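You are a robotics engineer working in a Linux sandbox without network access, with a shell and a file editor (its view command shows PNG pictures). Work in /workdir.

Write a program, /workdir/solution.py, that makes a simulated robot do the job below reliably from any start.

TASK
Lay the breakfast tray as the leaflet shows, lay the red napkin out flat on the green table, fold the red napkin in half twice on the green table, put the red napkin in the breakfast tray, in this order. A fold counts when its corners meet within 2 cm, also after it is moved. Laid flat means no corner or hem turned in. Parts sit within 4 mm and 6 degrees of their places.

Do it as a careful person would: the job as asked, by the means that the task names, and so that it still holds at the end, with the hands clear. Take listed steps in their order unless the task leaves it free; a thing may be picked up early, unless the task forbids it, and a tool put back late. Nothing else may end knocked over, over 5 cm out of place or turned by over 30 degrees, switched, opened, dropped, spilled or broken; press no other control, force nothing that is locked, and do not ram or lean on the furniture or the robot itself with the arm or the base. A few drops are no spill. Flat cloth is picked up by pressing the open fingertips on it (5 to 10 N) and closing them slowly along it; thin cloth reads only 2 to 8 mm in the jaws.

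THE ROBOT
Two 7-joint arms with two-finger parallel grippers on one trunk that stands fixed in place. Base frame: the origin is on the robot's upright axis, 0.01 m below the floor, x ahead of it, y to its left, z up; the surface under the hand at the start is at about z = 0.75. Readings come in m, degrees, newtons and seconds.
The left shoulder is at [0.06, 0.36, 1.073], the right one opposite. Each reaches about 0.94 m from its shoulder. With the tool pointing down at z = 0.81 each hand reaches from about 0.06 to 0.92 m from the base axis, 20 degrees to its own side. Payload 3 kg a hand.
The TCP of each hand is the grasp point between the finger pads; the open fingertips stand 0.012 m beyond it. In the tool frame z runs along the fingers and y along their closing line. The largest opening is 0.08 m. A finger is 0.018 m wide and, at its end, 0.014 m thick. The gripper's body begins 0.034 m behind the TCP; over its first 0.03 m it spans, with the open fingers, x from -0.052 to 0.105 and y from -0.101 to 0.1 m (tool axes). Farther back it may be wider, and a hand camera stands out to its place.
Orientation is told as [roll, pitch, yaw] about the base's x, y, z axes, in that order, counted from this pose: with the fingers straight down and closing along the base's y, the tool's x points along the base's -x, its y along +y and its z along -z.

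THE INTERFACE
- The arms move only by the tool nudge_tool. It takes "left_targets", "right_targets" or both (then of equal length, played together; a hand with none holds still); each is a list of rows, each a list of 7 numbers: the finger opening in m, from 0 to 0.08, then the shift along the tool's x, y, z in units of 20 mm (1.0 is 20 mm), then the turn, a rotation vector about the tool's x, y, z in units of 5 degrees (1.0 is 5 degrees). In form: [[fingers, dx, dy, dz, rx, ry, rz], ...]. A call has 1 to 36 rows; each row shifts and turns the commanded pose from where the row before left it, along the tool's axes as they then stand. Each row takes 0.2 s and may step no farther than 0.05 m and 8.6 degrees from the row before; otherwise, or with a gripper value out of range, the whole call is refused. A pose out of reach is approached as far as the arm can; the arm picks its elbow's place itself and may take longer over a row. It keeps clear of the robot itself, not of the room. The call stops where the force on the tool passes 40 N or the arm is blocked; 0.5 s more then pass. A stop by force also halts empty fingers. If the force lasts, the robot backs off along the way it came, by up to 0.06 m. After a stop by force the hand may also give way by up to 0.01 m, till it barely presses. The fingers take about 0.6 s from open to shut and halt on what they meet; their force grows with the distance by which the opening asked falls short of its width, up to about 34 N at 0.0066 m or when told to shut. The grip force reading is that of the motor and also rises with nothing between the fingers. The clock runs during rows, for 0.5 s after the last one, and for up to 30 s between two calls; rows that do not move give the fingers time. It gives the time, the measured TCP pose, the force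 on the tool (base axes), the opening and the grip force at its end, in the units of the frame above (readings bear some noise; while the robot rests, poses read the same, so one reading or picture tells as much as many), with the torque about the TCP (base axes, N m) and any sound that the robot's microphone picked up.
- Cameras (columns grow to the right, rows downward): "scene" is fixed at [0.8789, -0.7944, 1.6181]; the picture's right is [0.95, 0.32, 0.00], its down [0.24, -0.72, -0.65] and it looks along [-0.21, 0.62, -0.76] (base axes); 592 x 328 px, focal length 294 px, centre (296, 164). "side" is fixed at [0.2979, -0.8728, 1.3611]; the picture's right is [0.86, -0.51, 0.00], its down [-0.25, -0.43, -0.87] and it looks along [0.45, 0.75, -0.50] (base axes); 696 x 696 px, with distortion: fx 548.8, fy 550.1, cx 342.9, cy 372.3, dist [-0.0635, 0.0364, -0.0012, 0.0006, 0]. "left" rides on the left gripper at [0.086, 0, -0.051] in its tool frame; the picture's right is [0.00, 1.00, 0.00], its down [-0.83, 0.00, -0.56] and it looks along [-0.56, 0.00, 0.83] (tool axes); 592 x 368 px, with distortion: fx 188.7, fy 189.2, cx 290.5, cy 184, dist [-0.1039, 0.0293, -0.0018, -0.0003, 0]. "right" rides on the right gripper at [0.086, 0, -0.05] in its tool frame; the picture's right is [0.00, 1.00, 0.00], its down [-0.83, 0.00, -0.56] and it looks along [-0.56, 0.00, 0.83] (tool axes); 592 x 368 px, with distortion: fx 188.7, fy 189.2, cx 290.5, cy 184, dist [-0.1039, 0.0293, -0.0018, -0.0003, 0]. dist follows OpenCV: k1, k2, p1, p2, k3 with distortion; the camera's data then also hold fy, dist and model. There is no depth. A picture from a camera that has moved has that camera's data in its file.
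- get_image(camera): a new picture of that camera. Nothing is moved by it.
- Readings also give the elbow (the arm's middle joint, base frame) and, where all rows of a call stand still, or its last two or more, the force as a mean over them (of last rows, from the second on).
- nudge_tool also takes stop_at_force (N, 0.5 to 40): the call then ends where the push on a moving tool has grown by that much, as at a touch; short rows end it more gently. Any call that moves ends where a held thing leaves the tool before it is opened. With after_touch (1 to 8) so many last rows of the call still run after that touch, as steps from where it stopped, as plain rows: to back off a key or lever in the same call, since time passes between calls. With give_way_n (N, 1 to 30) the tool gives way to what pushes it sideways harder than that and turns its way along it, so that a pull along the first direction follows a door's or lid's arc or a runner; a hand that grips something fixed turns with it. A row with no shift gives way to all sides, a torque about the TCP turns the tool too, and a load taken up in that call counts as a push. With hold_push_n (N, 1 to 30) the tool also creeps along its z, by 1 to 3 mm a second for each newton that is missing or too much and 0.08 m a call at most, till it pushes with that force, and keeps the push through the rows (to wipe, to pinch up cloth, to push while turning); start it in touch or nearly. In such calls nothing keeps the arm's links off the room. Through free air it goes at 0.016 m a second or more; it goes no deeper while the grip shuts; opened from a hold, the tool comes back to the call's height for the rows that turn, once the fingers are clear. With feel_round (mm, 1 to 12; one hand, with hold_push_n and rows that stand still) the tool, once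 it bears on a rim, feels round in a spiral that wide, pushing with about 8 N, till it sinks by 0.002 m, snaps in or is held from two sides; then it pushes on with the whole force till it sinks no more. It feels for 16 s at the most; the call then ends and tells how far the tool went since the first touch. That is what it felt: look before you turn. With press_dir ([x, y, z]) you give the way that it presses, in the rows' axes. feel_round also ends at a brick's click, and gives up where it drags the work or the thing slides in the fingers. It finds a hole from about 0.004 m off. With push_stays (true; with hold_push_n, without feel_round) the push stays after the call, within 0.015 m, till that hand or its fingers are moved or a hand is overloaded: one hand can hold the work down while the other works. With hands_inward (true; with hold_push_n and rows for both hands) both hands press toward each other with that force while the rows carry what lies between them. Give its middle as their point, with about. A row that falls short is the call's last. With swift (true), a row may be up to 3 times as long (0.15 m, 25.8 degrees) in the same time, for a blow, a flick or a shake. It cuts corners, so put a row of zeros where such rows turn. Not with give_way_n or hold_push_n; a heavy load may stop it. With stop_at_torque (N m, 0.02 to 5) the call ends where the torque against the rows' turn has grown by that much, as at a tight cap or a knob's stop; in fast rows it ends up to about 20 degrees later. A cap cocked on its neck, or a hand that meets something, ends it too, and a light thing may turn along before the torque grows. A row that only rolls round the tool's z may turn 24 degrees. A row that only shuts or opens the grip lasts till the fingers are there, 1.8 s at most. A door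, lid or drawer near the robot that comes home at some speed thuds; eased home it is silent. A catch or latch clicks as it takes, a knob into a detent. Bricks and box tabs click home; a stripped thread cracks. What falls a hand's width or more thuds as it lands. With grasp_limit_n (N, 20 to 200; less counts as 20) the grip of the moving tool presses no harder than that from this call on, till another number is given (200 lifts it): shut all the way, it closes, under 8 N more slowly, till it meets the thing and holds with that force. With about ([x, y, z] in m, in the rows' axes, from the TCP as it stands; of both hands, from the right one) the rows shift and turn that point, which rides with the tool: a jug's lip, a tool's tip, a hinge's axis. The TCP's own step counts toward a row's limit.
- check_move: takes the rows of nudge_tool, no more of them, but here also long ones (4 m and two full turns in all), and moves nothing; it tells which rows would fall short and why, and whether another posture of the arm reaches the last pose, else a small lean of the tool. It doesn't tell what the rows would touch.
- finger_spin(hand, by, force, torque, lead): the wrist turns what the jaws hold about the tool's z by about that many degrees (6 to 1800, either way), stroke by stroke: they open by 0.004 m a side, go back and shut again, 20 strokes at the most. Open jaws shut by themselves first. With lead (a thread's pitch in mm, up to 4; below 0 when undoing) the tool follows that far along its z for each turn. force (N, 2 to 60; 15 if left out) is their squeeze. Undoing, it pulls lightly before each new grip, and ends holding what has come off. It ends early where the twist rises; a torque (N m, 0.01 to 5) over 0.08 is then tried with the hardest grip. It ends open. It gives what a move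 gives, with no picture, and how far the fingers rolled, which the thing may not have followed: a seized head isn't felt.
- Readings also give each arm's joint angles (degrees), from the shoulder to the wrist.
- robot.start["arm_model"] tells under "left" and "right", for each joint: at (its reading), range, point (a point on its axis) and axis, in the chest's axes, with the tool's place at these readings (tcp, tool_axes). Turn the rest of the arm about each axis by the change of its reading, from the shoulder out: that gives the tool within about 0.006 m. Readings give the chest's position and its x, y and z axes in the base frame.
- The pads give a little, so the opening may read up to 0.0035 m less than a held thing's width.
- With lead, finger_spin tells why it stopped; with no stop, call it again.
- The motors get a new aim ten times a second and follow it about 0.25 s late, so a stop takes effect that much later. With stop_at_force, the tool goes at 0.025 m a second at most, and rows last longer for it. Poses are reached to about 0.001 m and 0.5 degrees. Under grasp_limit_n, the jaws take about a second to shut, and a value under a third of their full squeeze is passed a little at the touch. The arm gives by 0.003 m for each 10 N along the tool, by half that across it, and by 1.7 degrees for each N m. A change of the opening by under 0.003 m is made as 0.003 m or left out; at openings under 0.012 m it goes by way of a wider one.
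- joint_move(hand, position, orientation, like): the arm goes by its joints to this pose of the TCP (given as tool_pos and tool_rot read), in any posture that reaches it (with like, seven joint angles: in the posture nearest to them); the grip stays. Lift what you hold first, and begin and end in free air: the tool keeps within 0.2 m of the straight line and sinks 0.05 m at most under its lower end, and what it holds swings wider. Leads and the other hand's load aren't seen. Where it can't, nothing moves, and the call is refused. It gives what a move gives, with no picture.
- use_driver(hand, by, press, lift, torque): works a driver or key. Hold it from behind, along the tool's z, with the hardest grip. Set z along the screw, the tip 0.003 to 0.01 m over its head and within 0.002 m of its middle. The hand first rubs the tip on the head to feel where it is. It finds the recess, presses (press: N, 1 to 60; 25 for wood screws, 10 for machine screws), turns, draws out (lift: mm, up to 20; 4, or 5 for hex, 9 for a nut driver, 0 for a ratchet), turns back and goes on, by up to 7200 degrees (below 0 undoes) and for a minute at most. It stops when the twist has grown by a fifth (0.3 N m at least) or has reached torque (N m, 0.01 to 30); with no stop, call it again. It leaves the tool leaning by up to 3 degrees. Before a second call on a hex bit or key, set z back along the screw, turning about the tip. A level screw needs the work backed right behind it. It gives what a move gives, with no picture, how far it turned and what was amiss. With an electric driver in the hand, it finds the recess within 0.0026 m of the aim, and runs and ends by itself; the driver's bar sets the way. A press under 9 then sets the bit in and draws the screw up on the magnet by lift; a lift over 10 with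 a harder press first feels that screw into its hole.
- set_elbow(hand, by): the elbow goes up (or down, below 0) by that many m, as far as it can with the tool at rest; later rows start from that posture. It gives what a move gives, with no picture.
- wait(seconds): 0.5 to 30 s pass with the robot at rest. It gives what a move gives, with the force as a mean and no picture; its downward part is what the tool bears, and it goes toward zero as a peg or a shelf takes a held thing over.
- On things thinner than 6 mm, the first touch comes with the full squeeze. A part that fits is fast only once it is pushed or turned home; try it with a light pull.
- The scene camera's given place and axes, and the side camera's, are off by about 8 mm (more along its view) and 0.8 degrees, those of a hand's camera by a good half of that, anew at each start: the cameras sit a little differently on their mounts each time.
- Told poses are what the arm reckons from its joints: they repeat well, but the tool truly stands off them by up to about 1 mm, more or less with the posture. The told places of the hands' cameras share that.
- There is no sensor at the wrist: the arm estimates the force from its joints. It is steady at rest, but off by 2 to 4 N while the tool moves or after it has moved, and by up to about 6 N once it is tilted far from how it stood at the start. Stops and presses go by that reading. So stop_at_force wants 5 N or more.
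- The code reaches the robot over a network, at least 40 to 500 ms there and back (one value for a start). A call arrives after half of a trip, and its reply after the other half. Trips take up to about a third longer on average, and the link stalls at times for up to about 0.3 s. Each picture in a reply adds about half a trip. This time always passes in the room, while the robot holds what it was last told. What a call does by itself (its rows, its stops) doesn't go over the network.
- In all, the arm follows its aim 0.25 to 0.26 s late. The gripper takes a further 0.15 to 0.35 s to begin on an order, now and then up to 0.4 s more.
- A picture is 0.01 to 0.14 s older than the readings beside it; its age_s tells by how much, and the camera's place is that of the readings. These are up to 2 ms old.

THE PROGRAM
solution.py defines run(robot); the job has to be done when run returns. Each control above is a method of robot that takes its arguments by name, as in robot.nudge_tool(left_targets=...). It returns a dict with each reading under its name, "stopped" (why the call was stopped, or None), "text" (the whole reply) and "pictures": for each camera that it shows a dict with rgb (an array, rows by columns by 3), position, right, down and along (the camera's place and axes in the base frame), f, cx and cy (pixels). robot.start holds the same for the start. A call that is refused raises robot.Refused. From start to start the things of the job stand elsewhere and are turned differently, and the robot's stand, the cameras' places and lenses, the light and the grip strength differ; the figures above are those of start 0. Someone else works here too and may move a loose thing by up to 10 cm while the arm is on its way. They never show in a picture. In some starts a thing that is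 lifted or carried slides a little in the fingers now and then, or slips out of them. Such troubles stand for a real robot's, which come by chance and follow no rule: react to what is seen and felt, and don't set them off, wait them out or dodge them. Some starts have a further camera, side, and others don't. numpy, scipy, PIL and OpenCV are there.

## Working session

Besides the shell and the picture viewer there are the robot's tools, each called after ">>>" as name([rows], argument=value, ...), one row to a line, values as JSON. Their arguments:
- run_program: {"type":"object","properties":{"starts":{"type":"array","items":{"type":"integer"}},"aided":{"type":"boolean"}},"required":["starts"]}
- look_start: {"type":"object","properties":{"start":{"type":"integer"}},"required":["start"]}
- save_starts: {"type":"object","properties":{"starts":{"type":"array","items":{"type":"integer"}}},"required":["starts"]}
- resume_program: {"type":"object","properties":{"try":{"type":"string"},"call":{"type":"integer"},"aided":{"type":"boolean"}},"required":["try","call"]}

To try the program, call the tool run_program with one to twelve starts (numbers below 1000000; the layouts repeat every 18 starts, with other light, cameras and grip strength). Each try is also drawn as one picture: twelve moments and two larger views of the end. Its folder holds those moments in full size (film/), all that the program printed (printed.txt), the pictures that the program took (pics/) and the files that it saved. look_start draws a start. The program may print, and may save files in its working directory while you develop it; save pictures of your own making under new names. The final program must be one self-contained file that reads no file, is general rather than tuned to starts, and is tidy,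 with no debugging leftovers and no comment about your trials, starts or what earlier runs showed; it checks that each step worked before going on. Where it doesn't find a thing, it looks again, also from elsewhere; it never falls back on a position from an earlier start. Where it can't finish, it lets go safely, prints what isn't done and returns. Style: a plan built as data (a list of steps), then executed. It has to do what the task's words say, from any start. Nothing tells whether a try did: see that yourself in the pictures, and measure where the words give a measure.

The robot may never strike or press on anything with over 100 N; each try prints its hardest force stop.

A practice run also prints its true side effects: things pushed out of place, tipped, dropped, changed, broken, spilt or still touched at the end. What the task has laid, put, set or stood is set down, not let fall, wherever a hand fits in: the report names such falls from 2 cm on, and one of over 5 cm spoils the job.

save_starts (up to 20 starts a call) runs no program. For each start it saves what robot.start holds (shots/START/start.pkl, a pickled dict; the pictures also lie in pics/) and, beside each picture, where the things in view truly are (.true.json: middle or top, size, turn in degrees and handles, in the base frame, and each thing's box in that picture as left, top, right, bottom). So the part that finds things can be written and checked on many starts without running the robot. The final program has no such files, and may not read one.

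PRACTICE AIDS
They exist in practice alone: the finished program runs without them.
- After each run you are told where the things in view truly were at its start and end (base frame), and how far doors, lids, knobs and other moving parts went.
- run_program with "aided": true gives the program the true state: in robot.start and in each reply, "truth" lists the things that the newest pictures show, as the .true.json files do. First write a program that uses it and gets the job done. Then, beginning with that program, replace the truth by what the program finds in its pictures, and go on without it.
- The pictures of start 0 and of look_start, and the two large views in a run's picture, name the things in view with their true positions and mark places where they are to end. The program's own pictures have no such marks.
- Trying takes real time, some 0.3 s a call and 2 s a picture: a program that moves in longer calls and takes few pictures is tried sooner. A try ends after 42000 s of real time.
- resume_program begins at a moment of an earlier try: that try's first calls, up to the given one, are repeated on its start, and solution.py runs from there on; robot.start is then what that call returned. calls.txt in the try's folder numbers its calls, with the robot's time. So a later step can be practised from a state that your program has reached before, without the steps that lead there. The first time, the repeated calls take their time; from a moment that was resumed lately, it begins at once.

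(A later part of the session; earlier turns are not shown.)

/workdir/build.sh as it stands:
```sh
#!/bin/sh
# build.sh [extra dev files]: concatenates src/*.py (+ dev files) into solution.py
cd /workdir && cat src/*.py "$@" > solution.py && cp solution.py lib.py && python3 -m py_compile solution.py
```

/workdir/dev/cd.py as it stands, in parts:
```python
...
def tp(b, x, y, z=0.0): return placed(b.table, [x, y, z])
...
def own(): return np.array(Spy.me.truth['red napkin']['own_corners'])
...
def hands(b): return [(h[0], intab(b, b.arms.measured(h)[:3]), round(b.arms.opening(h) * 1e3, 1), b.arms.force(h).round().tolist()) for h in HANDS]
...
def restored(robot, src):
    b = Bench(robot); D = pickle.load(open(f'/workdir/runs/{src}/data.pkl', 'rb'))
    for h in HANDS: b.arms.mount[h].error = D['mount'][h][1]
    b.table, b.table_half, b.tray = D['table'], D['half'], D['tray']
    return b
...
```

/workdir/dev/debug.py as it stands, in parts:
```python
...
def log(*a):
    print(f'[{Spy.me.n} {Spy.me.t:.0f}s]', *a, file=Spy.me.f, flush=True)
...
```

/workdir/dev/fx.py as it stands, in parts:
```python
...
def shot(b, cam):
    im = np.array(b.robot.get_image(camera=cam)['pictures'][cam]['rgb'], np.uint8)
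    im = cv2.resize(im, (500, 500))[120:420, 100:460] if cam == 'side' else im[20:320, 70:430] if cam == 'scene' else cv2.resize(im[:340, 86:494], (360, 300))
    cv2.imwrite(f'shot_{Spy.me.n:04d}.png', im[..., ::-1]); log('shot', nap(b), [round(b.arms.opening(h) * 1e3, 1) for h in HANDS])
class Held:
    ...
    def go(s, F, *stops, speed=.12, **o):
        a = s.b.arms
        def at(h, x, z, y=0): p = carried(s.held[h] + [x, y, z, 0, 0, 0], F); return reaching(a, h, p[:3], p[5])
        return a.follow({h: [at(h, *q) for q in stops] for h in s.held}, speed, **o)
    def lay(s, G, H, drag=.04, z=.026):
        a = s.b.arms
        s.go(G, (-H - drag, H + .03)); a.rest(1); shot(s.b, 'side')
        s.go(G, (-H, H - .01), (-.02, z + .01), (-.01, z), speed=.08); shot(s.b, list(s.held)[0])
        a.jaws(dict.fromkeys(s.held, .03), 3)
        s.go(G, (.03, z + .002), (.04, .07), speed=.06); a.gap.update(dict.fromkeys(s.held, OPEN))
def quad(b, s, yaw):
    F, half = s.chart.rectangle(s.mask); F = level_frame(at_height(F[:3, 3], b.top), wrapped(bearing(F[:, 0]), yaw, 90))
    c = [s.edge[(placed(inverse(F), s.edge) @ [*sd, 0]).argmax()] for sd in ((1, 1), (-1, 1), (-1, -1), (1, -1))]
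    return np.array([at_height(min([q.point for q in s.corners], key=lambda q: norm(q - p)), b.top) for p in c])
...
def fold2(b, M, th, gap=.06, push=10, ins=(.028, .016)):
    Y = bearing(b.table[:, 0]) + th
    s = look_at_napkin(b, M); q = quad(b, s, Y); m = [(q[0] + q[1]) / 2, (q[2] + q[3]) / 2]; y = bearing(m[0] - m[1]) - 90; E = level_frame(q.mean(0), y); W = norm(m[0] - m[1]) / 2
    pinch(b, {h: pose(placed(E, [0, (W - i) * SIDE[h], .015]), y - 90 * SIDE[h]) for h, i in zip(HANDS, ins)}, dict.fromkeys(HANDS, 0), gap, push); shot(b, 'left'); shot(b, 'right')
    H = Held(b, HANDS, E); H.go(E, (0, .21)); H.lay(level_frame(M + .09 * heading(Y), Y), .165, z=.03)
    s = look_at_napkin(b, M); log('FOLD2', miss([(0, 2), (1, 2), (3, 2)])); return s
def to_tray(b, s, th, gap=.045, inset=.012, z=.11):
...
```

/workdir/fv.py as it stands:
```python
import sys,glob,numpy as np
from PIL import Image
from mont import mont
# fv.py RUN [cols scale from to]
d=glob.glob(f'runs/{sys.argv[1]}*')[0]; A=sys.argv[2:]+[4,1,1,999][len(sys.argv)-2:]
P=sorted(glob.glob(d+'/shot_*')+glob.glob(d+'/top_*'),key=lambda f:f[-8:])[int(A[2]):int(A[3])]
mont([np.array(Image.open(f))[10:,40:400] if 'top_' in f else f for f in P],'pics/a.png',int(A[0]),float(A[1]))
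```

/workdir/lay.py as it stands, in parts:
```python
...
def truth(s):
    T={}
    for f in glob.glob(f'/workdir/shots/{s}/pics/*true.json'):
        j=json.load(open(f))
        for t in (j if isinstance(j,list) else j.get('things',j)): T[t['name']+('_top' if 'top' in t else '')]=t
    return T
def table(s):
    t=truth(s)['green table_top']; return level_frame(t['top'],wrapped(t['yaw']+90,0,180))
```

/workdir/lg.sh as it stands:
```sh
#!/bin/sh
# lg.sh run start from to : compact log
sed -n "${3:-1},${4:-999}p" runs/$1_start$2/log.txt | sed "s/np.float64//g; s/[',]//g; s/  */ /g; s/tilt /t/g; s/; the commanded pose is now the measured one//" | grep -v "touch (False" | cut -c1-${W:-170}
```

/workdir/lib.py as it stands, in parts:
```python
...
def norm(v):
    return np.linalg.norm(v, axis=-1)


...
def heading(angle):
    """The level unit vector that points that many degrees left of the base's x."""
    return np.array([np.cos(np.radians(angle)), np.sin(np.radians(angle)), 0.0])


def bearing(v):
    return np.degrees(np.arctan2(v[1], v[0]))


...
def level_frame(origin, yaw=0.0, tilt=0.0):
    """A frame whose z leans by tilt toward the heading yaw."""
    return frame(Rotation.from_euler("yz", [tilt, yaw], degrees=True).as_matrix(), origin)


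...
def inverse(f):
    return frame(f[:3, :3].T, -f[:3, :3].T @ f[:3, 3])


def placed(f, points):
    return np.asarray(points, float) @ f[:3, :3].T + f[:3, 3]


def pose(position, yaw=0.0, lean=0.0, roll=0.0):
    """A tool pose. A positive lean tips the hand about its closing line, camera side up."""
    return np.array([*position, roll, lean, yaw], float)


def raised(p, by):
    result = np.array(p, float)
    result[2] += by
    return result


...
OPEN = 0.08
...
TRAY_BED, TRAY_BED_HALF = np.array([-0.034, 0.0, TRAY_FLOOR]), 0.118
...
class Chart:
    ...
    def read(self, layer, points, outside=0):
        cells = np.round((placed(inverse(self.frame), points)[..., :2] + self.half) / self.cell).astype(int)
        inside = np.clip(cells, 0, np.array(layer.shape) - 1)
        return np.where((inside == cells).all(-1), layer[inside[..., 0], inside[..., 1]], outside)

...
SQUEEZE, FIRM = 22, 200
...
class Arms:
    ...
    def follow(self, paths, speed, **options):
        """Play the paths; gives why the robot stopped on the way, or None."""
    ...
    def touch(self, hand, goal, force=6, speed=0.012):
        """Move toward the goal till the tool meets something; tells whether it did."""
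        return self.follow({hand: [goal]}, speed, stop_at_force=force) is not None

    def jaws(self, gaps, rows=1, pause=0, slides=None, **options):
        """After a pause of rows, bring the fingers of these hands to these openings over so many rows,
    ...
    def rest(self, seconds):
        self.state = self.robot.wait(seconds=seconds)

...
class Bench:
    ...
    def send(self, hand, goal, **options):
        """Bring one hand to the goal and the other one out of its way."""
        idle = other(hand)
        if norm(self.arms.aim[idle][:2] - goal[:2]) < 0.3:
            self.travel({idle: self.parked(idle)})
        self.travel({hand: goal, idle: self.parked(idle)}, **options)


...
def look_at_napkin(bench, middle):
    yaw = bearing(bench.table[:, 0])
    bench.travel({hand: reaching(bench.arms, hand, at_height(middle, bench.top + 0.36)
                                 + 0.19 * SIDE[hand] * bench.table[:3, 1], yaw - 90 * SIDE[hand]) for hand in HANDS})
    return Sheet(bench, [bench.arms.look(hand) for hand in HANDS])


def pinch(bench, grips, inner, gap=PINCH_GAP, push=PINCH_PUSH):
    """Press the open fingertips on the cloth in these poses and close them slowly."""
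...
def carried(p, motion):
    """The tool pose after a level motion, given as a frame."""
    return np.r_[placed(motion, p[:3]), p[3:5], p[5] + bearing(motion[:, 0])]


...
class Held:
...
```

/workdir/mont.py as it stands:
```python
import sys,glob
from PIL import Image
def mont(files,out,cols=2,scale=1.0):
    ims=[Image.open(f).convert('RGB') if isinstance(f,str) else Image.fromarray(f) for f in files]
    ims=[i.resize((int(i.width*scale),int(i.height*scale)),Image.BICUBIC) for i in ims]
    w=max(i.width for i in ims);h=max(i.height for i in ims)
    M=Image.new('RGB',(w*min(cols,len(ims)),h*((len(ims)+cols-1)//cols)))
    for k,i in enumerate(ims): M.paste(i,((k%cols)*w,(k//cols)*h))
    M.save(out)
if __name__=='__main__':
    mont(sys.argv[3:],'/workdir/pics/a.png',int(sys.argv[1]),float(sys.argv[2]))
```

View /workdir/pics/a.png

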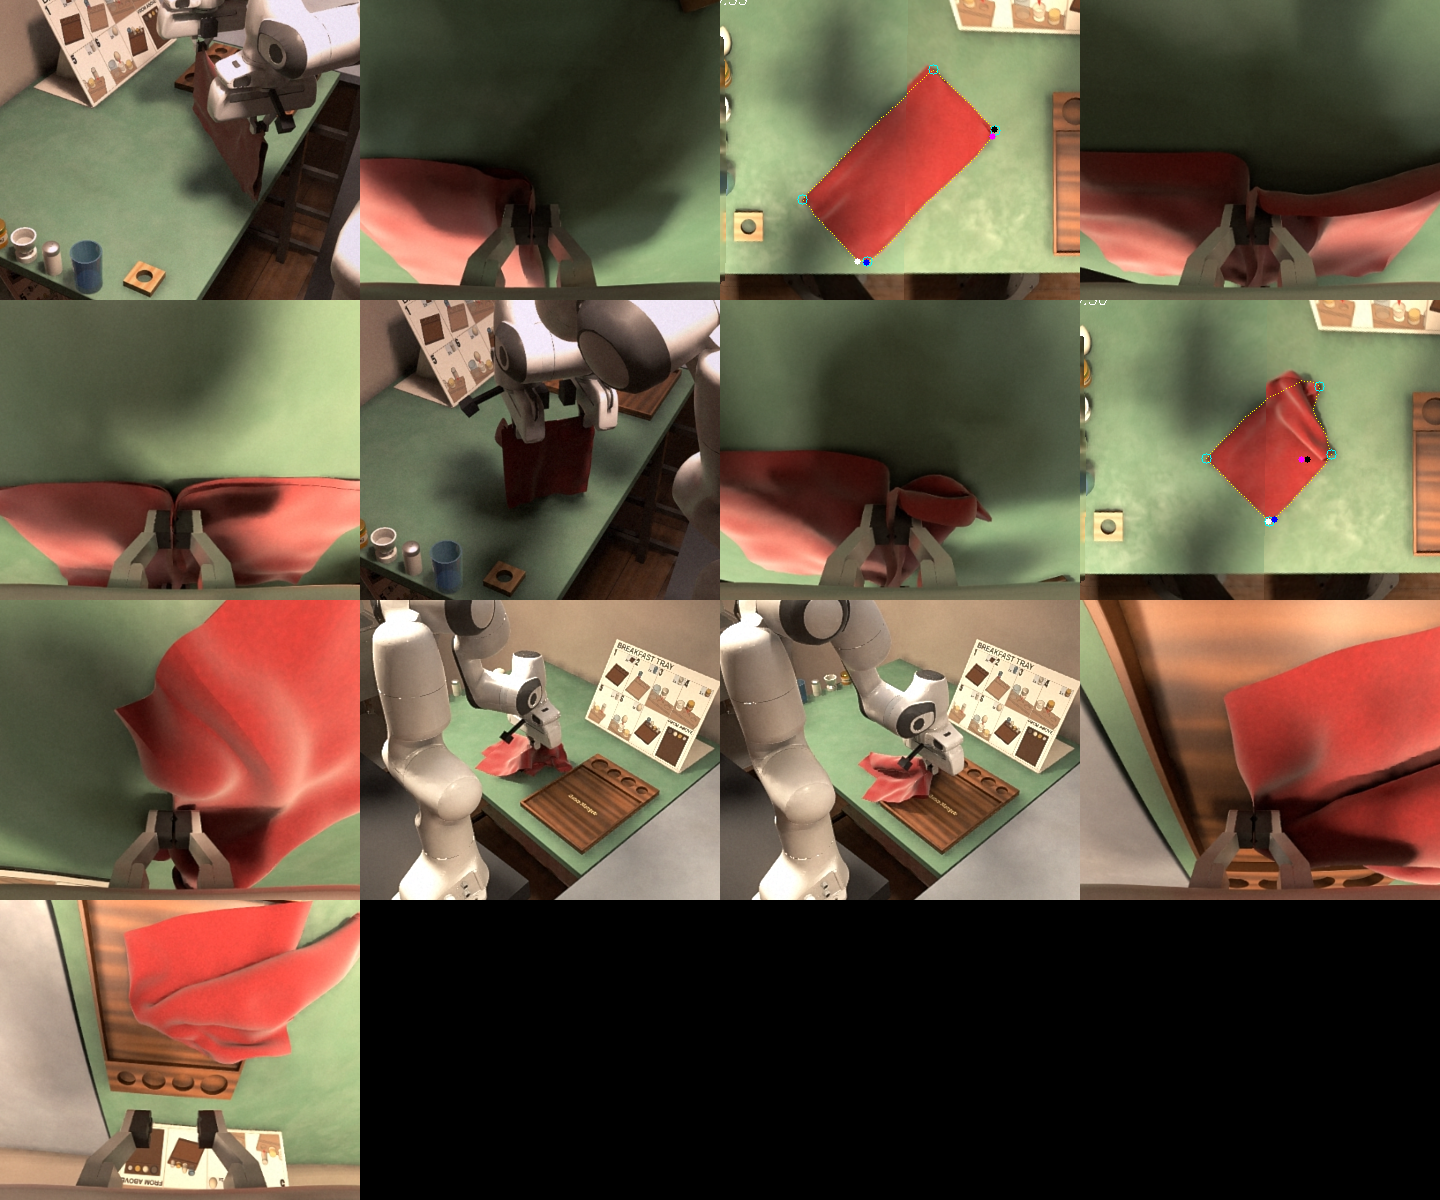

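```bash
cd /workdir
python3 - <<'E'
import re
s=open('dev/fx.py').read()
s=s.replace("def quad(", '''    def sweep(s, G, L, z=.026, run=.36):
        a = s.b.arms
        s.go(G, (-run, L + .015)); a.rest(1); shot(s.b, 'side')
        P = [(-run + .1, L - .005)] + [(-run + .1 + (run - .11) * np.sin(t), z + (L - .005 - z) * np.cos(t) ** 1.5) for t in np.radians([15, 30, 45, 60, 75, 90])]
        s.go(G, *P[:3], speed=.08); shot(s.b, 'side'); s.go(G, *P[3:], speed=.08); shot(s.b, list(s.held)[0])
        a.jaws(dict.fromkeys(s.held, .03), 3)
        s.go(G, (.03, z + .002), (.04, .07), speed=.06); a.gap.update(dict.fromkeys(s.held, OPEN))
def quad(''',1)
s=s.replace("H.lay(level_frame(M + .09 * heading(Y), Y), .165, z=.03)","H.sweep(level_frame(M + .17 * heading(Y), Y), .19, z=.03)")
open('dev/fx.py','w').write(s)
E
cat > dev/x.py <<'E'
@spied
def run(robot):
    b = restored(robot, '015_start8'); M = tp(b, -.14, .1)
    s = fold2(b, M, -45); to_tray(b, s, -45)
E
./build.sh dev/debug.py dev/cd.py dev/fx.py dev/x.py; sed -n 115,124p runs/025_start8/calls.txt | cut -c1-100; nproc
```

```text
115 245.9 s nudge_tool
116 246.1 s get_image
117 252.7 s nudge_tool
118 255.0 s nudge_tool
119 258.2 s nudge_tool
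120 258.4 s get_image
121 258.7 s get_image
122 261.0 s nudge_tool
123 264.4 s nudge_tool
124 267.4 s nudge_tool
2
```

>>> resume_program(try="025_start8", call=121, aided=true)

```text
start 8: the program ran to its end; ended at 349 s after 43 calls; force stops 0; side effects: none; picture: runs/026_start8/film.png
truly, at the start (base frame, m): blue juice glass middle [0.684, 0.289, 0.785], turned -95.0 degrees; white egg cup middle [0.555, 0.289, 0.77], turned -84.0 degrees; small honey jar middle [0.484, 0.188, 0.767], turned -155.0 degrees; salt shaker middle [0.777, 0.237, 0.776], turned 175.0 degrees; white egg middle [0.412, 0.022, 0.764], turned 4.0 degrees; red napkin middle [0.546, -0.047, 0.766], its own corners [[0.501, 0.039, 0.745], [0.456, -0.044, 0.751], [0.526, -0.077, 0.787], [0.648, -0.014, 0.745]], 27% lying open; green table top [0.648, -0.122, 0.744], turned -95.0 degrees; breakfast tray top [0.435, -0.429, 0.75], turned -95.0 degrees; breakfast tray middle [0.469, -0.432, 0.753], turned -95.0 degrees; egg rest middle [0.435, 0.309, 0.751], turned -95.0 degrees; breakfast tray leaflet middle [0.852, -0.369, 0.877], turned -97.0 degrees
truly, at the end (base frame, m): blue juice glass middle [0.524, 0.355, 0.785], turned -80.0 degrees; white egg cup middle [0.663, 0.343, 0.77], turned -69.0 degrees; small honey jar middle [0.733, 0.336, 0.767], turned -141.0 degrees; salt shaker middle [0.598, 0.352, 0.776], turned -172.0 degrees; white egg middle [0.797, 0.331, 0.764], turned 84.0 degrees; red napkin middle [0.458, -0.413, 0.758], its own corners [[0.391, -0.265, 0.745], [0.388, -0.268, 0.745], [0.457, -0.355, 0.751], [0.407, -0.387, 0.752]], 32% lying open; green table top [0.648, -0.122, 0.744], turned -95.0 degrees; breakfast tray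 top [0.435, -0.429, 0.75], turned -95.0 degrees; breakfast tray middle [0.469, -0.432, 0.753], turned -95.0 degrees; breakfast tray leaflet middle [0.852, -0.369, 0.877], turned -97.0 degrees; egg rest middle [0.435, 0.309, 0.751], turned -95.0 degrees
```

```bash
cd /workdir && python3 fv.py 026_start8 4 0.9 && ./lg.sh 026 8
```

```text
[6 262s] sheet 0.533 ([[-327 191 3] [-329 174 1] [-63 -83 1] [-76 -79 1]] 0.52 19)
[11 293s] pinch [(l [-93 148 29] 3.0 [-4.0 -3.0 0.0]) (r [-184 56 30] 3.0 [4.0 2.0 0.0])]
[12 293s] shot ([[-308 168 4] [-310 158 1] [-71 -61 1] [-86 -51 2]] 0.42 39) [3.0 3.0]
[13 293s] shot ([[-308 168 4] [-310 158 1] [-71 -61 1] [-86 -51 2]] 0.42 39) [3.0 3.0]
[17 300s] shot ([[-342 185 27] [-342 183 27] [-284 185 33] [-292 183 57]] 0.09 214) [3.0 3.0]
[19 304s] shot ([[-214 54 1] [-208 41 1] [-138 62 1] [-131 25 7]] 0.14 164) [3.0 3.0]
[21 308s] shot ([[-204 47 3] [-203 37 1] [-109 56 1] [-92 14 1]] 0.28 40) [3.0 3.0]
[26 317s] sheet 0.307 ([[-172 41 2] [-172 30 1] [-71 41 1] [-67 -1 5]] 0.3 48)
[26 317s] FOLD2 [[-101 1 1] [-101 -10 0] [4 -42 4]]
[31 332s] pinch [(l [-349 635 339] 79.9 [-0.0 -1.0 -0.0]) (r [8 -57 31] 1.9 [-1.0 1.0 0.0])]
[32 332s] shot ([[-169 60 2] [-170 49 1] [-54 58 1] [-65 20 1]] 0.28 60) [79.9 1.9]
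[35 336s] shot ([[-201 56 2] [-211 46 1] [-171 -60 1] [-213 -99 6]] 0.25 133) [79.9 1.9]
[37 339s] shot ([[-236 -90 3] [-242 -100 1] [-180 -210 7] [-218 -266 13]] 0.28 129) [79.9 1.9]
[39 343s] shot ([[-243 -163 1] [-246 -167 1] [-170 -250 7] [-217 -285 8]] 0.31 61) [79.9 1.9]
[43 348s] shot ([[-244 -165 1] [-247 -168 1] [-170 -249 7] [-217 -285 8]] 0.32 54) [79.9 30.0]
[43 348s] TRAY [[-74 83 -6] [-77 80 -6] [-47 -37 1]]
[43 348s] END real 263
```

View /workdir/pics/a.png

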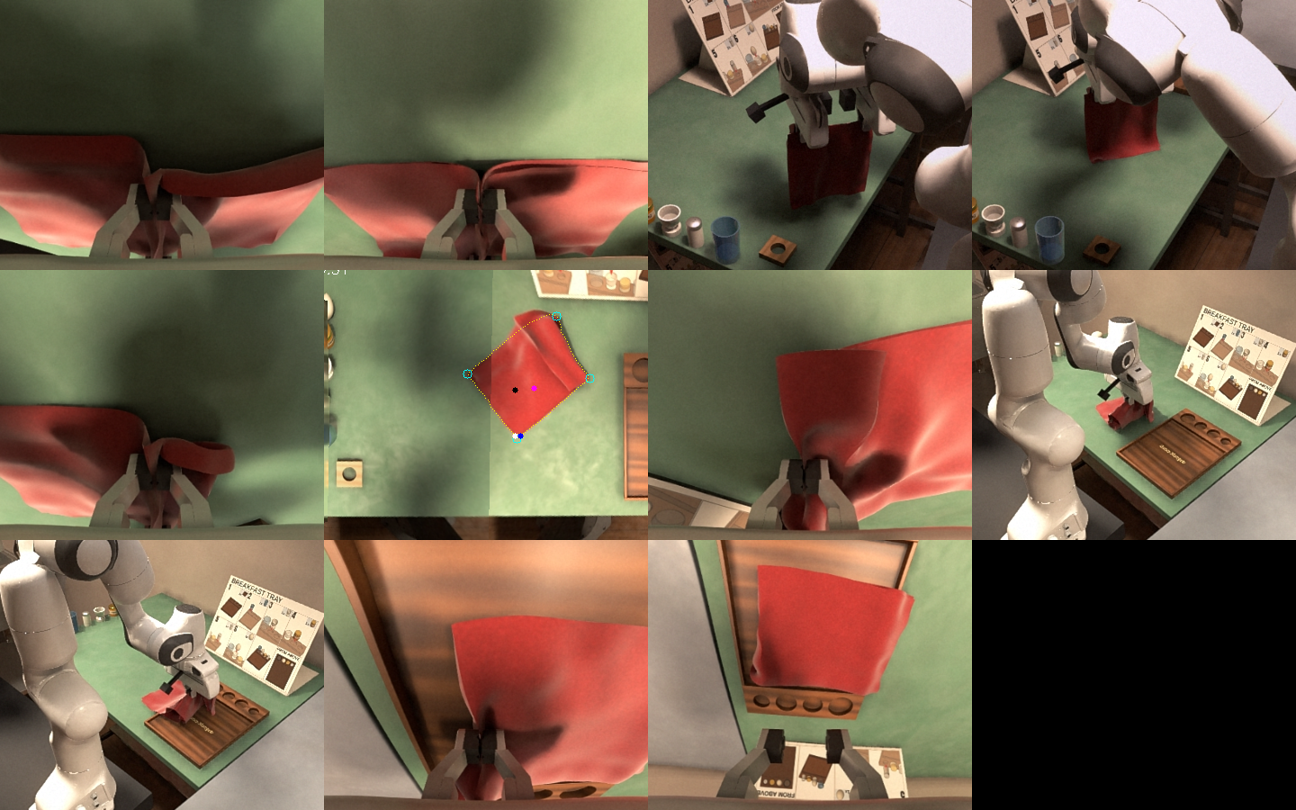

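```bash
cd /workdir && ls runs/026_start8/pics | tr '\n' ' ' | cut -c1-900; python3 - <<'E'
import glob,numpy as np
from PIL import Image
from mont import mont
P=sorted(glob.glob('runs/026_start8/pics/*.png'))
L=[p for p in P if 'left' in p]; S=[p for p in P if 'side' in p]
def g(f,box=None,s=1):
    im=Image.open(f).convert('RGB')
    if box: im=im.crop(box)
    im=im.resize((int(im.width*s),int(im.height*s)),Image.BICUBIC)
    return (255*(np.array(im)/255)**.6).astype(np.uint8)
print(L,S)
mont([g(L[-4]),g(L[-3]),g(S[-2],(200,230,400,354),2.96),g(L[-2])],'pics/a.png',2,1.1)
E
```

```text
152_right.json 152_right.png 155_left.json 155_left.png 156_right.json 156_right.png 158_left.json 158_left.png 159_right.json 159_right.png 166_left.json 166_left.png 167_right.json 167_right.png 171_side.json 171_side.png 173_side.json 173_side.png 176_left.json 176_left.png 180_left.json 180_left.png 181_right.json 181_right.png 188_right.json 188_right.png 191_scene.json 191_scene.png 193_scene.json 193_scene.png 195_right.json 195_right.png 199_right.json 199_right.png 
['runs/026_start8/pics/155_left.png', 'runs/026_start8/pics/158_left.png', 'runs/026_start8/pics/166_left.png', 'runs/026_start8/pics/176_left.png', 'runs/026_start8/pics/180_left.png'] ['runs/026_start8/pics/171_side.png', 'runs/026_start8/pics/173_side.png']
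```

View /workdir/pics/a.png

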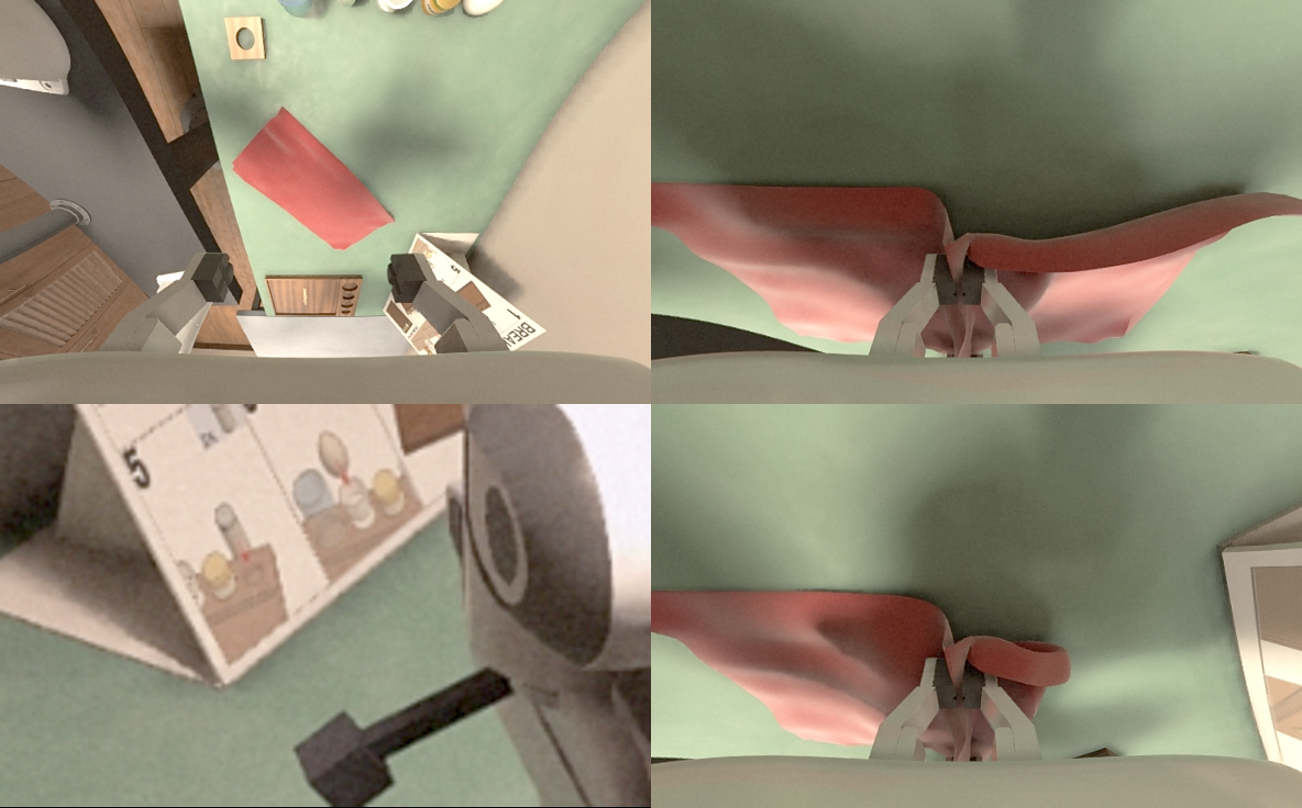

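```bash
cd /workdir && cat > dev/x.py <<'E'
@spied
def run(robot):
    b = restored(robot, '015_start8'); M = tp(b, -.14, .1)
    s = fold2(b, M, -45, ins=(.011, .014)); to_tray(b, s, -45)
E
./build.sh dev/debug.py dev/cd.py dev/fx.py dev/x.py
```

```text
(no output)
```

>>> resume_program(try="025_start8", call=121, aided=true)

```text
start 8: the program ran to its end; ended at 340 s after 43 calls; force stops 0; side effects: none; picture: runs/027_start8/film.png
truly, at the start (base frame, m): blue juice glass middle [0.684, 0.289, 0.785], turned -95.0 degrees; white egg cup middle [0.555, 0.289, 0.77], turned -84.0 degrees; small honey jar middle [0.484, 0.188, 0.767], turned -155.0 degrees; salt shaker middle [0.777, 0.237, 0.776], turned 175.0 degrees; white egg middle [0.412, 0.022, 0.764], turned 4.0 degrees; red napkin middle [0.546, -0.047, 0.766], its own corners [[0.501, 0.039, 0.745], [0.456, -0.044, 0.751], [0.526, -0.077, 0.787], [0.648, -0.014, 0.745]], 27% lying open; green table top [0.648, -0.122, 0.744], turned -95.0 degrees; breakfast tray top [0.435, -0.429, 0.75], turned -95.0 degrees; breakfast tray middle [0.469, -0.432, 0.753], turned -95.0 degrees; egg rest middle [0.435, 0.309, 0.751], turned -95.0 degrees; breakfast tray leaflet middle [0.852, -0.369, 0.877], turned -97.0 degrees
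truly, at the end (base frame, m): blue juice glass middle [0.524, 0.355, 0.785], turned -80.0 degrees; white egg cup middle [0.663, 0.343, 0.77], turned -69.0 degrees; small honey jar middle [0.733, 0.336, 0.767], turned -141.0 degrees; salt shaker middle [0.598, 0.352, 0.776], turned -172.0 degrees; white egg middle [0.797, 0.331, 0.764], turned 84.0 degrees; red napkin middle [0.448, -0.399, 0.756], its own corners [[0.374, -0.313, 0.762], [0.415, -0.277, 0.761], [0.411, -0.274, 0.755], [0.369, -0.322, 0.76]], 28% lying open; green table top [0.648, -0.122, 0.744], turned -95.0 degrees; breakfast tray top [0.435, -0.429, 0.75], turned -95.0 degrees; breakfast tray middle [0.469, -0.432, 0.753], turned -95.0 degrees; breakfast tray leaflet middle [0.852, -0.369, 0.877], turned -97.0 degrees; egg rest middle [0.435, 0.309, 0.751], turned -95.0 degrees
```

```bash
cd /workdir && python3 fv.py 027_start8 4 0.9 && ./lg.sh 027 8
```

```text
[6 262s] sheet 0.534 ([[-327 191 3] [-329 174 1] [-63 -83 1] [-76 -79 1]] 0.52 19)
[10 284s] ! nudge_tool [stopped in row 17 (right hand): the held thing left the tool]
[11 285s] pinch [(l [-78 161 34] 3.7 [-0.0 -1.0 0.0]) (r [-185 54 34] 3.3 [0.0 0.0 0.0])]
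[12 285s] shot ([[-307 167 4] [-308 157 1] [-85 -72 1] [-103 -62 1]] 0.44 43) [3.7 3.3]
[13 285s] shot ([[-307 167 4] [-308 157 1] [-85 -72 1] [-103 -62 1]] 0.44 43) [3.7 3.3]
[17 293s] shot ([[-342 189 22] [-343 185 24] [-330 163 20] [-327 166 48]] 0.07 211) [3.7 3.3]
[19 297s] shot ([[-221 61 2] [-221 56 2] [-222 53 1] [-175 19 3]] 0.13 162) [3.7 3.3]
[21 301s] shot ([[-203 52 4] [-204 46 2] [-205 42 1] [-170 -8 3]] 0.25 40) [3.7 3.3]
[26 309s] sheet 0.279 ([[-203 52 3] [-203 46 2] [-204 42 1] [-171 -7 5]] 0.28 20)
[26 309s] FOLD2 [[1 9 2] [2 3 1] [34 -49 4]]
[31 323s] pinch [(l [-351 634 340] 79.9 [0.0 -1.0 0.0]) (r [-36 -8 31] 1.9 [-0.0 1.0 -1.0])]
[32 323s] shot ([[-210 51 5] [-216 54 2] [-219 52 1] [-185 3 8]] 0.27 34) [79.9 1.9]
[35 328s] shot ([[-242 -2 7] [-214 28 2] [-217 30 1] [-245 -25 2]] 0.21 119) [79.9 1.9]
[37 330s] shot ([[-256 -146 5] [-221 -106 2] [-225 -104 1] [-254 -159 6]] 0.22 120) [79.9 1.9]
[39 334s] shot ([[-257 -215 18] [-219 -175 17] [-223 -172 11] [-261 -225 16]] 0.27 45) [79.9 1.9]
[43 339s] shot ([[-257 -215 18] [-219 -175 17] [-223 -172 11] [-261 -224 16]] 0.28 42) [79.9 30.0]
[43 339s] TRAY [[-33 -42 7] [4 -3 6] [-37 -52 5]]
[43 339s] END real 233
```

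View /workdir/pics/a.png

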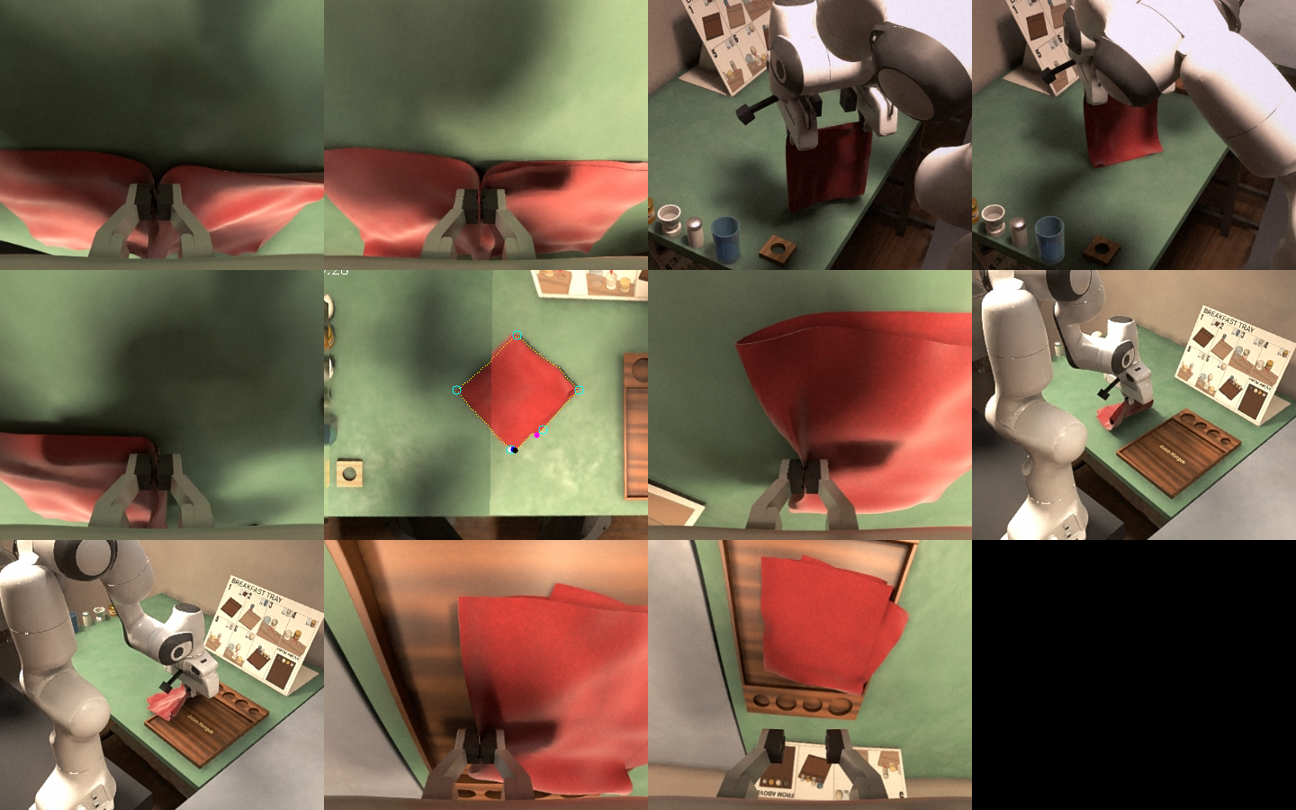

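```bash
cd /workdir
cat lay.py | head -20; python3 - <<'E'
from lay import *
import numpy as np
for s in range(18):
    T=truth(s)
    if isinstance(T,dict): T=list(T.values())
    bed=[t for t in T if t['name']=='breakfast tray' and 'top' in t][0]; tb=[t for t in T if t['name']=='green table'][0]
    y=(tb['yaw']+45)%90-45; c=np.array(tb['top']); ex=np.array([np.cos(np.radians(y)),np.sin(np.radians(y))])
    edge=(c[:2]@ex-.35)/ex[0]; b=np.array(bed['top'][:2]); d=b-[.06,-.36]
    print(s,'yaw',round(y),'bed',b.round(2),'rad',np.linalg.norm(d).round(2),'az',round(np.degrees(np.arctan2(d[1],d[0]))),'edge x at y=0',edge.round(2),'tab y of base0',((np.array([edge+.1,0])-c[:2])@[-ex[1],ex[0]]).round(2))
E
grep -n "" runs/027_start8/calls.txt | sed -n 140,150p
```

```text
import json,glob,pickle
from rv import *
def truth(s):
    T={}
    for f in glob.glob(f'/workdir/shots/{s}/pics/*true.json'):
        j=json.load(open(f))
        for t in (j if isinstance(j,list) else j.get('things',j)): T[t['name']+('_top' if 'top' in t else '')]=t
    return T
def table(s):
    t=truth(s)['green table_top']; return level_frame(t['top'],wrapped(t['yaw']+90,0,180))
0 yaw 1 bed [ 0.59 -0.3 ] rad 0.53 az 7 edge x at y=0 0.42 tab y of base0 -0.02
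1 yaw 12 bed [ 0.55 -0.52] rad 0.51 az -19 edge x at y=0 0.27 tab y of base0 0.23
2 yaw 10 bed [ 0.6 -0.3] rad 0.54 az 7 edge x at y=0 0.38 tab y of base0 -0.01
3 yaw 3 bed [ 0.43 -0.4 ] rad 0.37 az -6 edge x at y=0 0.25 tab y of base0 0.08
4 yaw -6 bed [ 0.53 -0.33] rad 0.47 az 4 edge x at y=0 0.39 tab y of base0 -0.0
5 yaw -11 bed [ 0.42 -0.43] rad 0.37 az -11 edge x at y=0 0.34 tab y of base0 0.1
6 yaw -10 bed [ 0.47 -0.43] rad 0.41 az -10 edge x at y=0 0.37 tab y of base0 0.1
7 yaw 2 bed [ 0.49 -0.46] rad 0.44 az -13 edge x at y=0 0.3 tab y of base0 0.14
8 yaw -5 bed [ 0.44 -0.43] rad 0.38 az -10 edge x at y=0 0.31 tab y of base0 0.1
9 yaw 4 bed [ 0.49 -0.4 ] rad 0.43 az -5 edge x at y=0 0.29 tab y of base0 0.08
10 yaw -1 bed [ 0.37 -0.46] rad 0.33 az -18 edge x at y=0 0.22 tab y of base0 0.14
11 yaw 6 bed [ 0.58 -0.43] rad 0.53 az -7 edge x at y=0 0.37 tab y of base0 0.11
12 yaw 4 bed [ 0.45 -0.38] rad 0.39 az -3 edge x at y=0 0.26 tab y of base0 0.06
13 yaw 5 bed [ 0.56 -0.27] rad 0.51 az 10 edge x at y=0 0.38 tab y of base0 -0.05
14 yaw 2 bed [ 0.6 -0.4] rad 0.54 az -4 edge x at y=0 0.42 tab y of base0 0.08
15 yaw -6 bed [ 0.55 -0.41] rad 0.49 az -6 edge x at y=0 0.42 tab y of base0 0.08
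16 yaw -5 bed [ 0.4  -0.57] rad 0.4 az -32 edge x at y=0 0.28 tab y of base0 0.24
17 yaw 9 bed [ 0.62 -0.28] rad 0.57 az 8 edge x at y=0 0.41 tab y of base0 -0.03
140:140 297.5 s get_image
141:141 300.9 s nudge_tool
142:142 301.1 s get_image
143:143 302.9 s nudge_tool
144:144 305.2 s nudge_tool
145:145 308.7 s nudge_tool
146:146 308.9 s get_image
147:147 309.2 s get_image
148:148 311.1 s nudge_tool
149:149 315.0 s nudge_tool
150:150 317.3 s nudge_tool
```

```bash
cd /workdir && cat >> dev/fx.py <<'E'
def rel():
    o = own(); return (norm(o[:, None] - o) * 1e3).round().astype(int)[np.triu_indices(4, 1)].tolist()
def slide(b, s, th, G, back=.055, push=5):
    Y = bearing(b.table[:, 0]) + th; q = quad(b, s, Y); a = b.arms
    E = level_frame((q[0] + q[3]) / 2, bearing(q[0] - q[3]) - 90)
    p = pose(placed(E, [-back, 0, .02]), bearing(E[:, 0]) + 180); b.send('right', raised(p, .03))
    a.touch('right', raised(p, .002), 7, .02); a.jaws({'right': OPEN}, 6, slides={'right': 0}, hold_push_n=push); log('pressed', hands(b))
    r = a.follow({'right': [carried(a.aim['right'], G @ inverse(E))]}, .04, hold_push_n=push); log('slid', r, hands(b), rel()); shot(b, 'right')
    a.go('right', raised(a.aim['right'], .1)); shot(b, 'right')
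def by_faces(b, G, tilt=60):
    a = b.arms; y = bearing(G[:, 0]) - 90
    def at(x, z, t=tilt): return pose(placed(G, [x, 0, z]), y, 0, -t)
    a.go('right', at(-.03, .12, 0), at(.03, .07), at(.03, .002)); shot(b, 'right'); shot(b, 'scene')
    a.go('right', at(-.025, .004), speed=.08); shot(b, 'right')
    a.jaws({'right': .04}, 4); a.go('right', at(-.025, .011), speed=.05); a.jaws({'right': 0.}, 6, grasp_limit_n=FIRM); a.rest(1); shot(b, 'right'); log(rel(), a.state['right_joint angles'])
    a.go('right', at(-.035, .06), at(-.08, .14, 30), at(-.14, .2, 0), speed=.1); shot(b, 'side'); log(rel())
    T = b.tray @ level_frame(TRAY_BED * [1, 1, 0], 90); y = bearing(b.tray[:, 0])
    def at(x, z, t=0): return pose(placed(T, [x, 0, z]), y, 0, -t)
    a.go('right', at(-.19, .21), at(-.18, .18, 15), speed=.15); a.rest(1); shot(b, 'side'); log(rel())
    a.go('right', at(-.1, .165, 15), at(-.03, .14, 15), speed=.07); shot(b, 'side')
    a.go('right', at(.03, .095, 15), at(.06, .055, 15), at(.07, .035, 15), speed=.07); shot(b, 'right'); log(rel())
    a.jaws({'right': .03}, 3); a.go('right', at(.09, .04, 15), at(.1, .08, 15), speed=.06)
    a.go('right', pose(placed(b.tray, [0, 0, .2]), 0)); shot(b, 'right'); log('TRAY', rel())
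E
cat > dev/x.py <<'E'
@spied
def run(robot):
    b = restored(robot, '015_start8'); M = tp(b, -.14, .1)
    s = look_at_napkin(b, M); log(rel(), b.table_half)
    G = b.table @ level_frame([-b.table_half[0] - .045, .1, 0], 180)
    slide(b, s, -45, G); by_faces(b, G)
E
./build.sh dev/debug.py dev/cd.py dev/fx.py dev/x.py
```

```text
(no output)
```

>>> resume_program(try="027_start8", call=147, aided=true)

```text
start 8: the program ran to its end; ended at 340 s after 16 calls; force stops 0; side effects: none; picture: runs/028_start8/film.png
truly, at the start (base frame, m): blue juice glass middle [0.684, 0.289, 0.785], turned -95.0 degrees; white egg cup middle [0.555, 0.289, 0.77], turned -84.0 degrees; small honey jar middle [0.484, 0.188, 0.767], turned -155.0 degrees; salt shaker middle [0.777, 0.237, 0.776], turned 175.0 degrees; white egg middle [0.412, 0.022, 0.764], turned 4.0 degrees; red napkin middle [0.546, -0.047, 0.766], its own corners [[0.501, 0.039, 0.745], [0.456, -0.044, 0.751], [0.526, -0.077, 0.787], [0.648, -0.014, 0.745]], 27% lying open; green table top [0.648, -0.122, 0.744], turned -95.0 degrees; breakfast tray top [0.435, -0.429, 0.75], turned -95.0 degrees; breakfast tray middle [0.469, -0.432, 0.753], turned -95.0 degrees; egg rest middle [0.435, 0.309, 0.751], turned -95.0 degrees; breakfast tray leaflet middle [0.852, -0.369, 0.877], turned -97.0 degrees
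truly, at the end (base frame, m): blue juice glass middle [0.524, 0.355, 0.785], turned -80.0 degrees; white egg cup middle [0.663, 0.343, 0.77], turned -69.0 degrees; small honey jar middle [0.733, 0.336, 0.767], turned -141.0 degrees; salt shaker middle [0.598, 0.352, 0.776], turned -172.0 degrees; white egg middle [0.797, 0.331, 0.764], turned 84.0 degrees; red napkin middle [0.344, -0.001, 0.74], its own corners [[0.439, 0.075, 0.748], [0.434, 0.079, 0.746], [0.434, 0.082, 0.745], [0.375, 0.092, 0.753]], 22% lying open; green table top [0.648, -0.122, 0.744], turned -95.0 degrees; breakfast tray top [0.435, -0.429, 0.75], turned -95.0 degrees; egg rest middle [0.435, 0.309, 0.751], turned -95.0 degrees
1511, in by_faces
    a.go('right', at(-.03, .12, 0), at(.03, .07), at(.03, .002)); shot(b, 'right'); shot(b, 'scene')
    ~~~~^^^^^^^^^^^^^^^^^^^^^^^^^^^^^^^^^^^^^^^^^^^^^^^^^^^^^^^^
  File "solution.py", line 702, in go
    self.move({hand: poses}, speed)
    ~~~~~~~~~^^^^^^^^^^^^^^^^^^^^^^
  File "solution.py", line 699, in move
    raise Setback(stopped)
<run_path>.Setback: the arm fell short
```

```bash
cd /workdir && python3 fv.py 028_start8 4 0.9 && ./lg.sh 028 8
```

```text
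[6 313s] sheet 0.279 ([[-203 52 3] [-203 46 2] [-204 42 1] [-171 -7 5]] 0.28 20)
[6 313s] [6 9 67 4 61 60] [0.3522 0.4945]
[10 324s] pressed [(l [-350 633 340] 79.9 [0.0 0.0 -1.0]) (r [-50 7 19] 79.9 [-1.0 1.0 3.0])]
[12 334s] slid None [(l [-350 633 340] 79.9 [-0.0 0.0 -1.0]) (r [-341 99 15] 79.9 [0.0 0.0 6.0])] [7 10 67 3 61 59]
[13 334s] shot ([[-223 176 4] [-228 181 2] [-229 184 1] [-288 189 7]] 0.25 20) [79.9 79.9]
[15 335s] shot ([[-228 178 4] [-233 181 2] [-234 184 1] [-293 189 9]] 0.23 19) [79.9 79.9]
[16 340s] ! nudge_tool ["right hand out of reach approached as far as the arm can: row 20 (row 20: the arm would meet the robots body; short by 0.031 m and 0.0 degrees)"]
[16 340s] Traceback (most recent call last):
 File "solution.py" line 1361 in run
 try: fn(spy)
 ~~^^^^^
 File "solution.py" line 1527 in run
 slide(b s -45 G); by_faces(b G)
 ~~~~~~~~^^^^^^
 File "solution.py" line 1511 in by_faces
 a.go(right at(-.03 .12 0) at(.03 .07) at(.03 .002)); shot(b right); shot(b scene)
 ~~~~^^^^^^^^^^^^^^^^^^^^^^^^^^^^^^^^^^^^^^^^^^^^^^^^^^^^^^^^
 File "solution.py" line 702 in go
 self.move({hand: poses} speed)
 ~~~~~~~~~^^^^^^^^^^^^^^^^^^^^^^
 File "solution.py" line 699 in move
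 raise Setback(stopped)
<run_path>.Setback: the arm fell short

[16 340s] END real 62
```

View /workdir/pics/a.png

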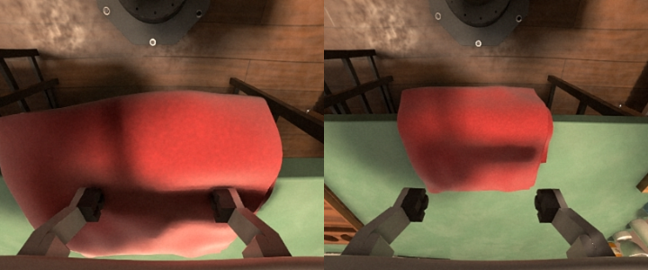

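```bash
cd /workdir
python3 - <<'E'
import glob,numpy as np
from PIL import Image
from mont import mont
def g(f):
    im=Image.open(f).convert('RGB')
    return (255*(np.array(im)/255)**.6).astype(np.uint8)
P=[glob.glob(f'shots/{s}/pics/*scene.png')[0] for s in (10,0,3,16,5)]+[sorted(glob.glob('runs/028_start8/pics/*right.png'))[-1]]
mont([g(p) for p in P],'pics/a.png',3,.8)
E
```

```text
(no output)
```

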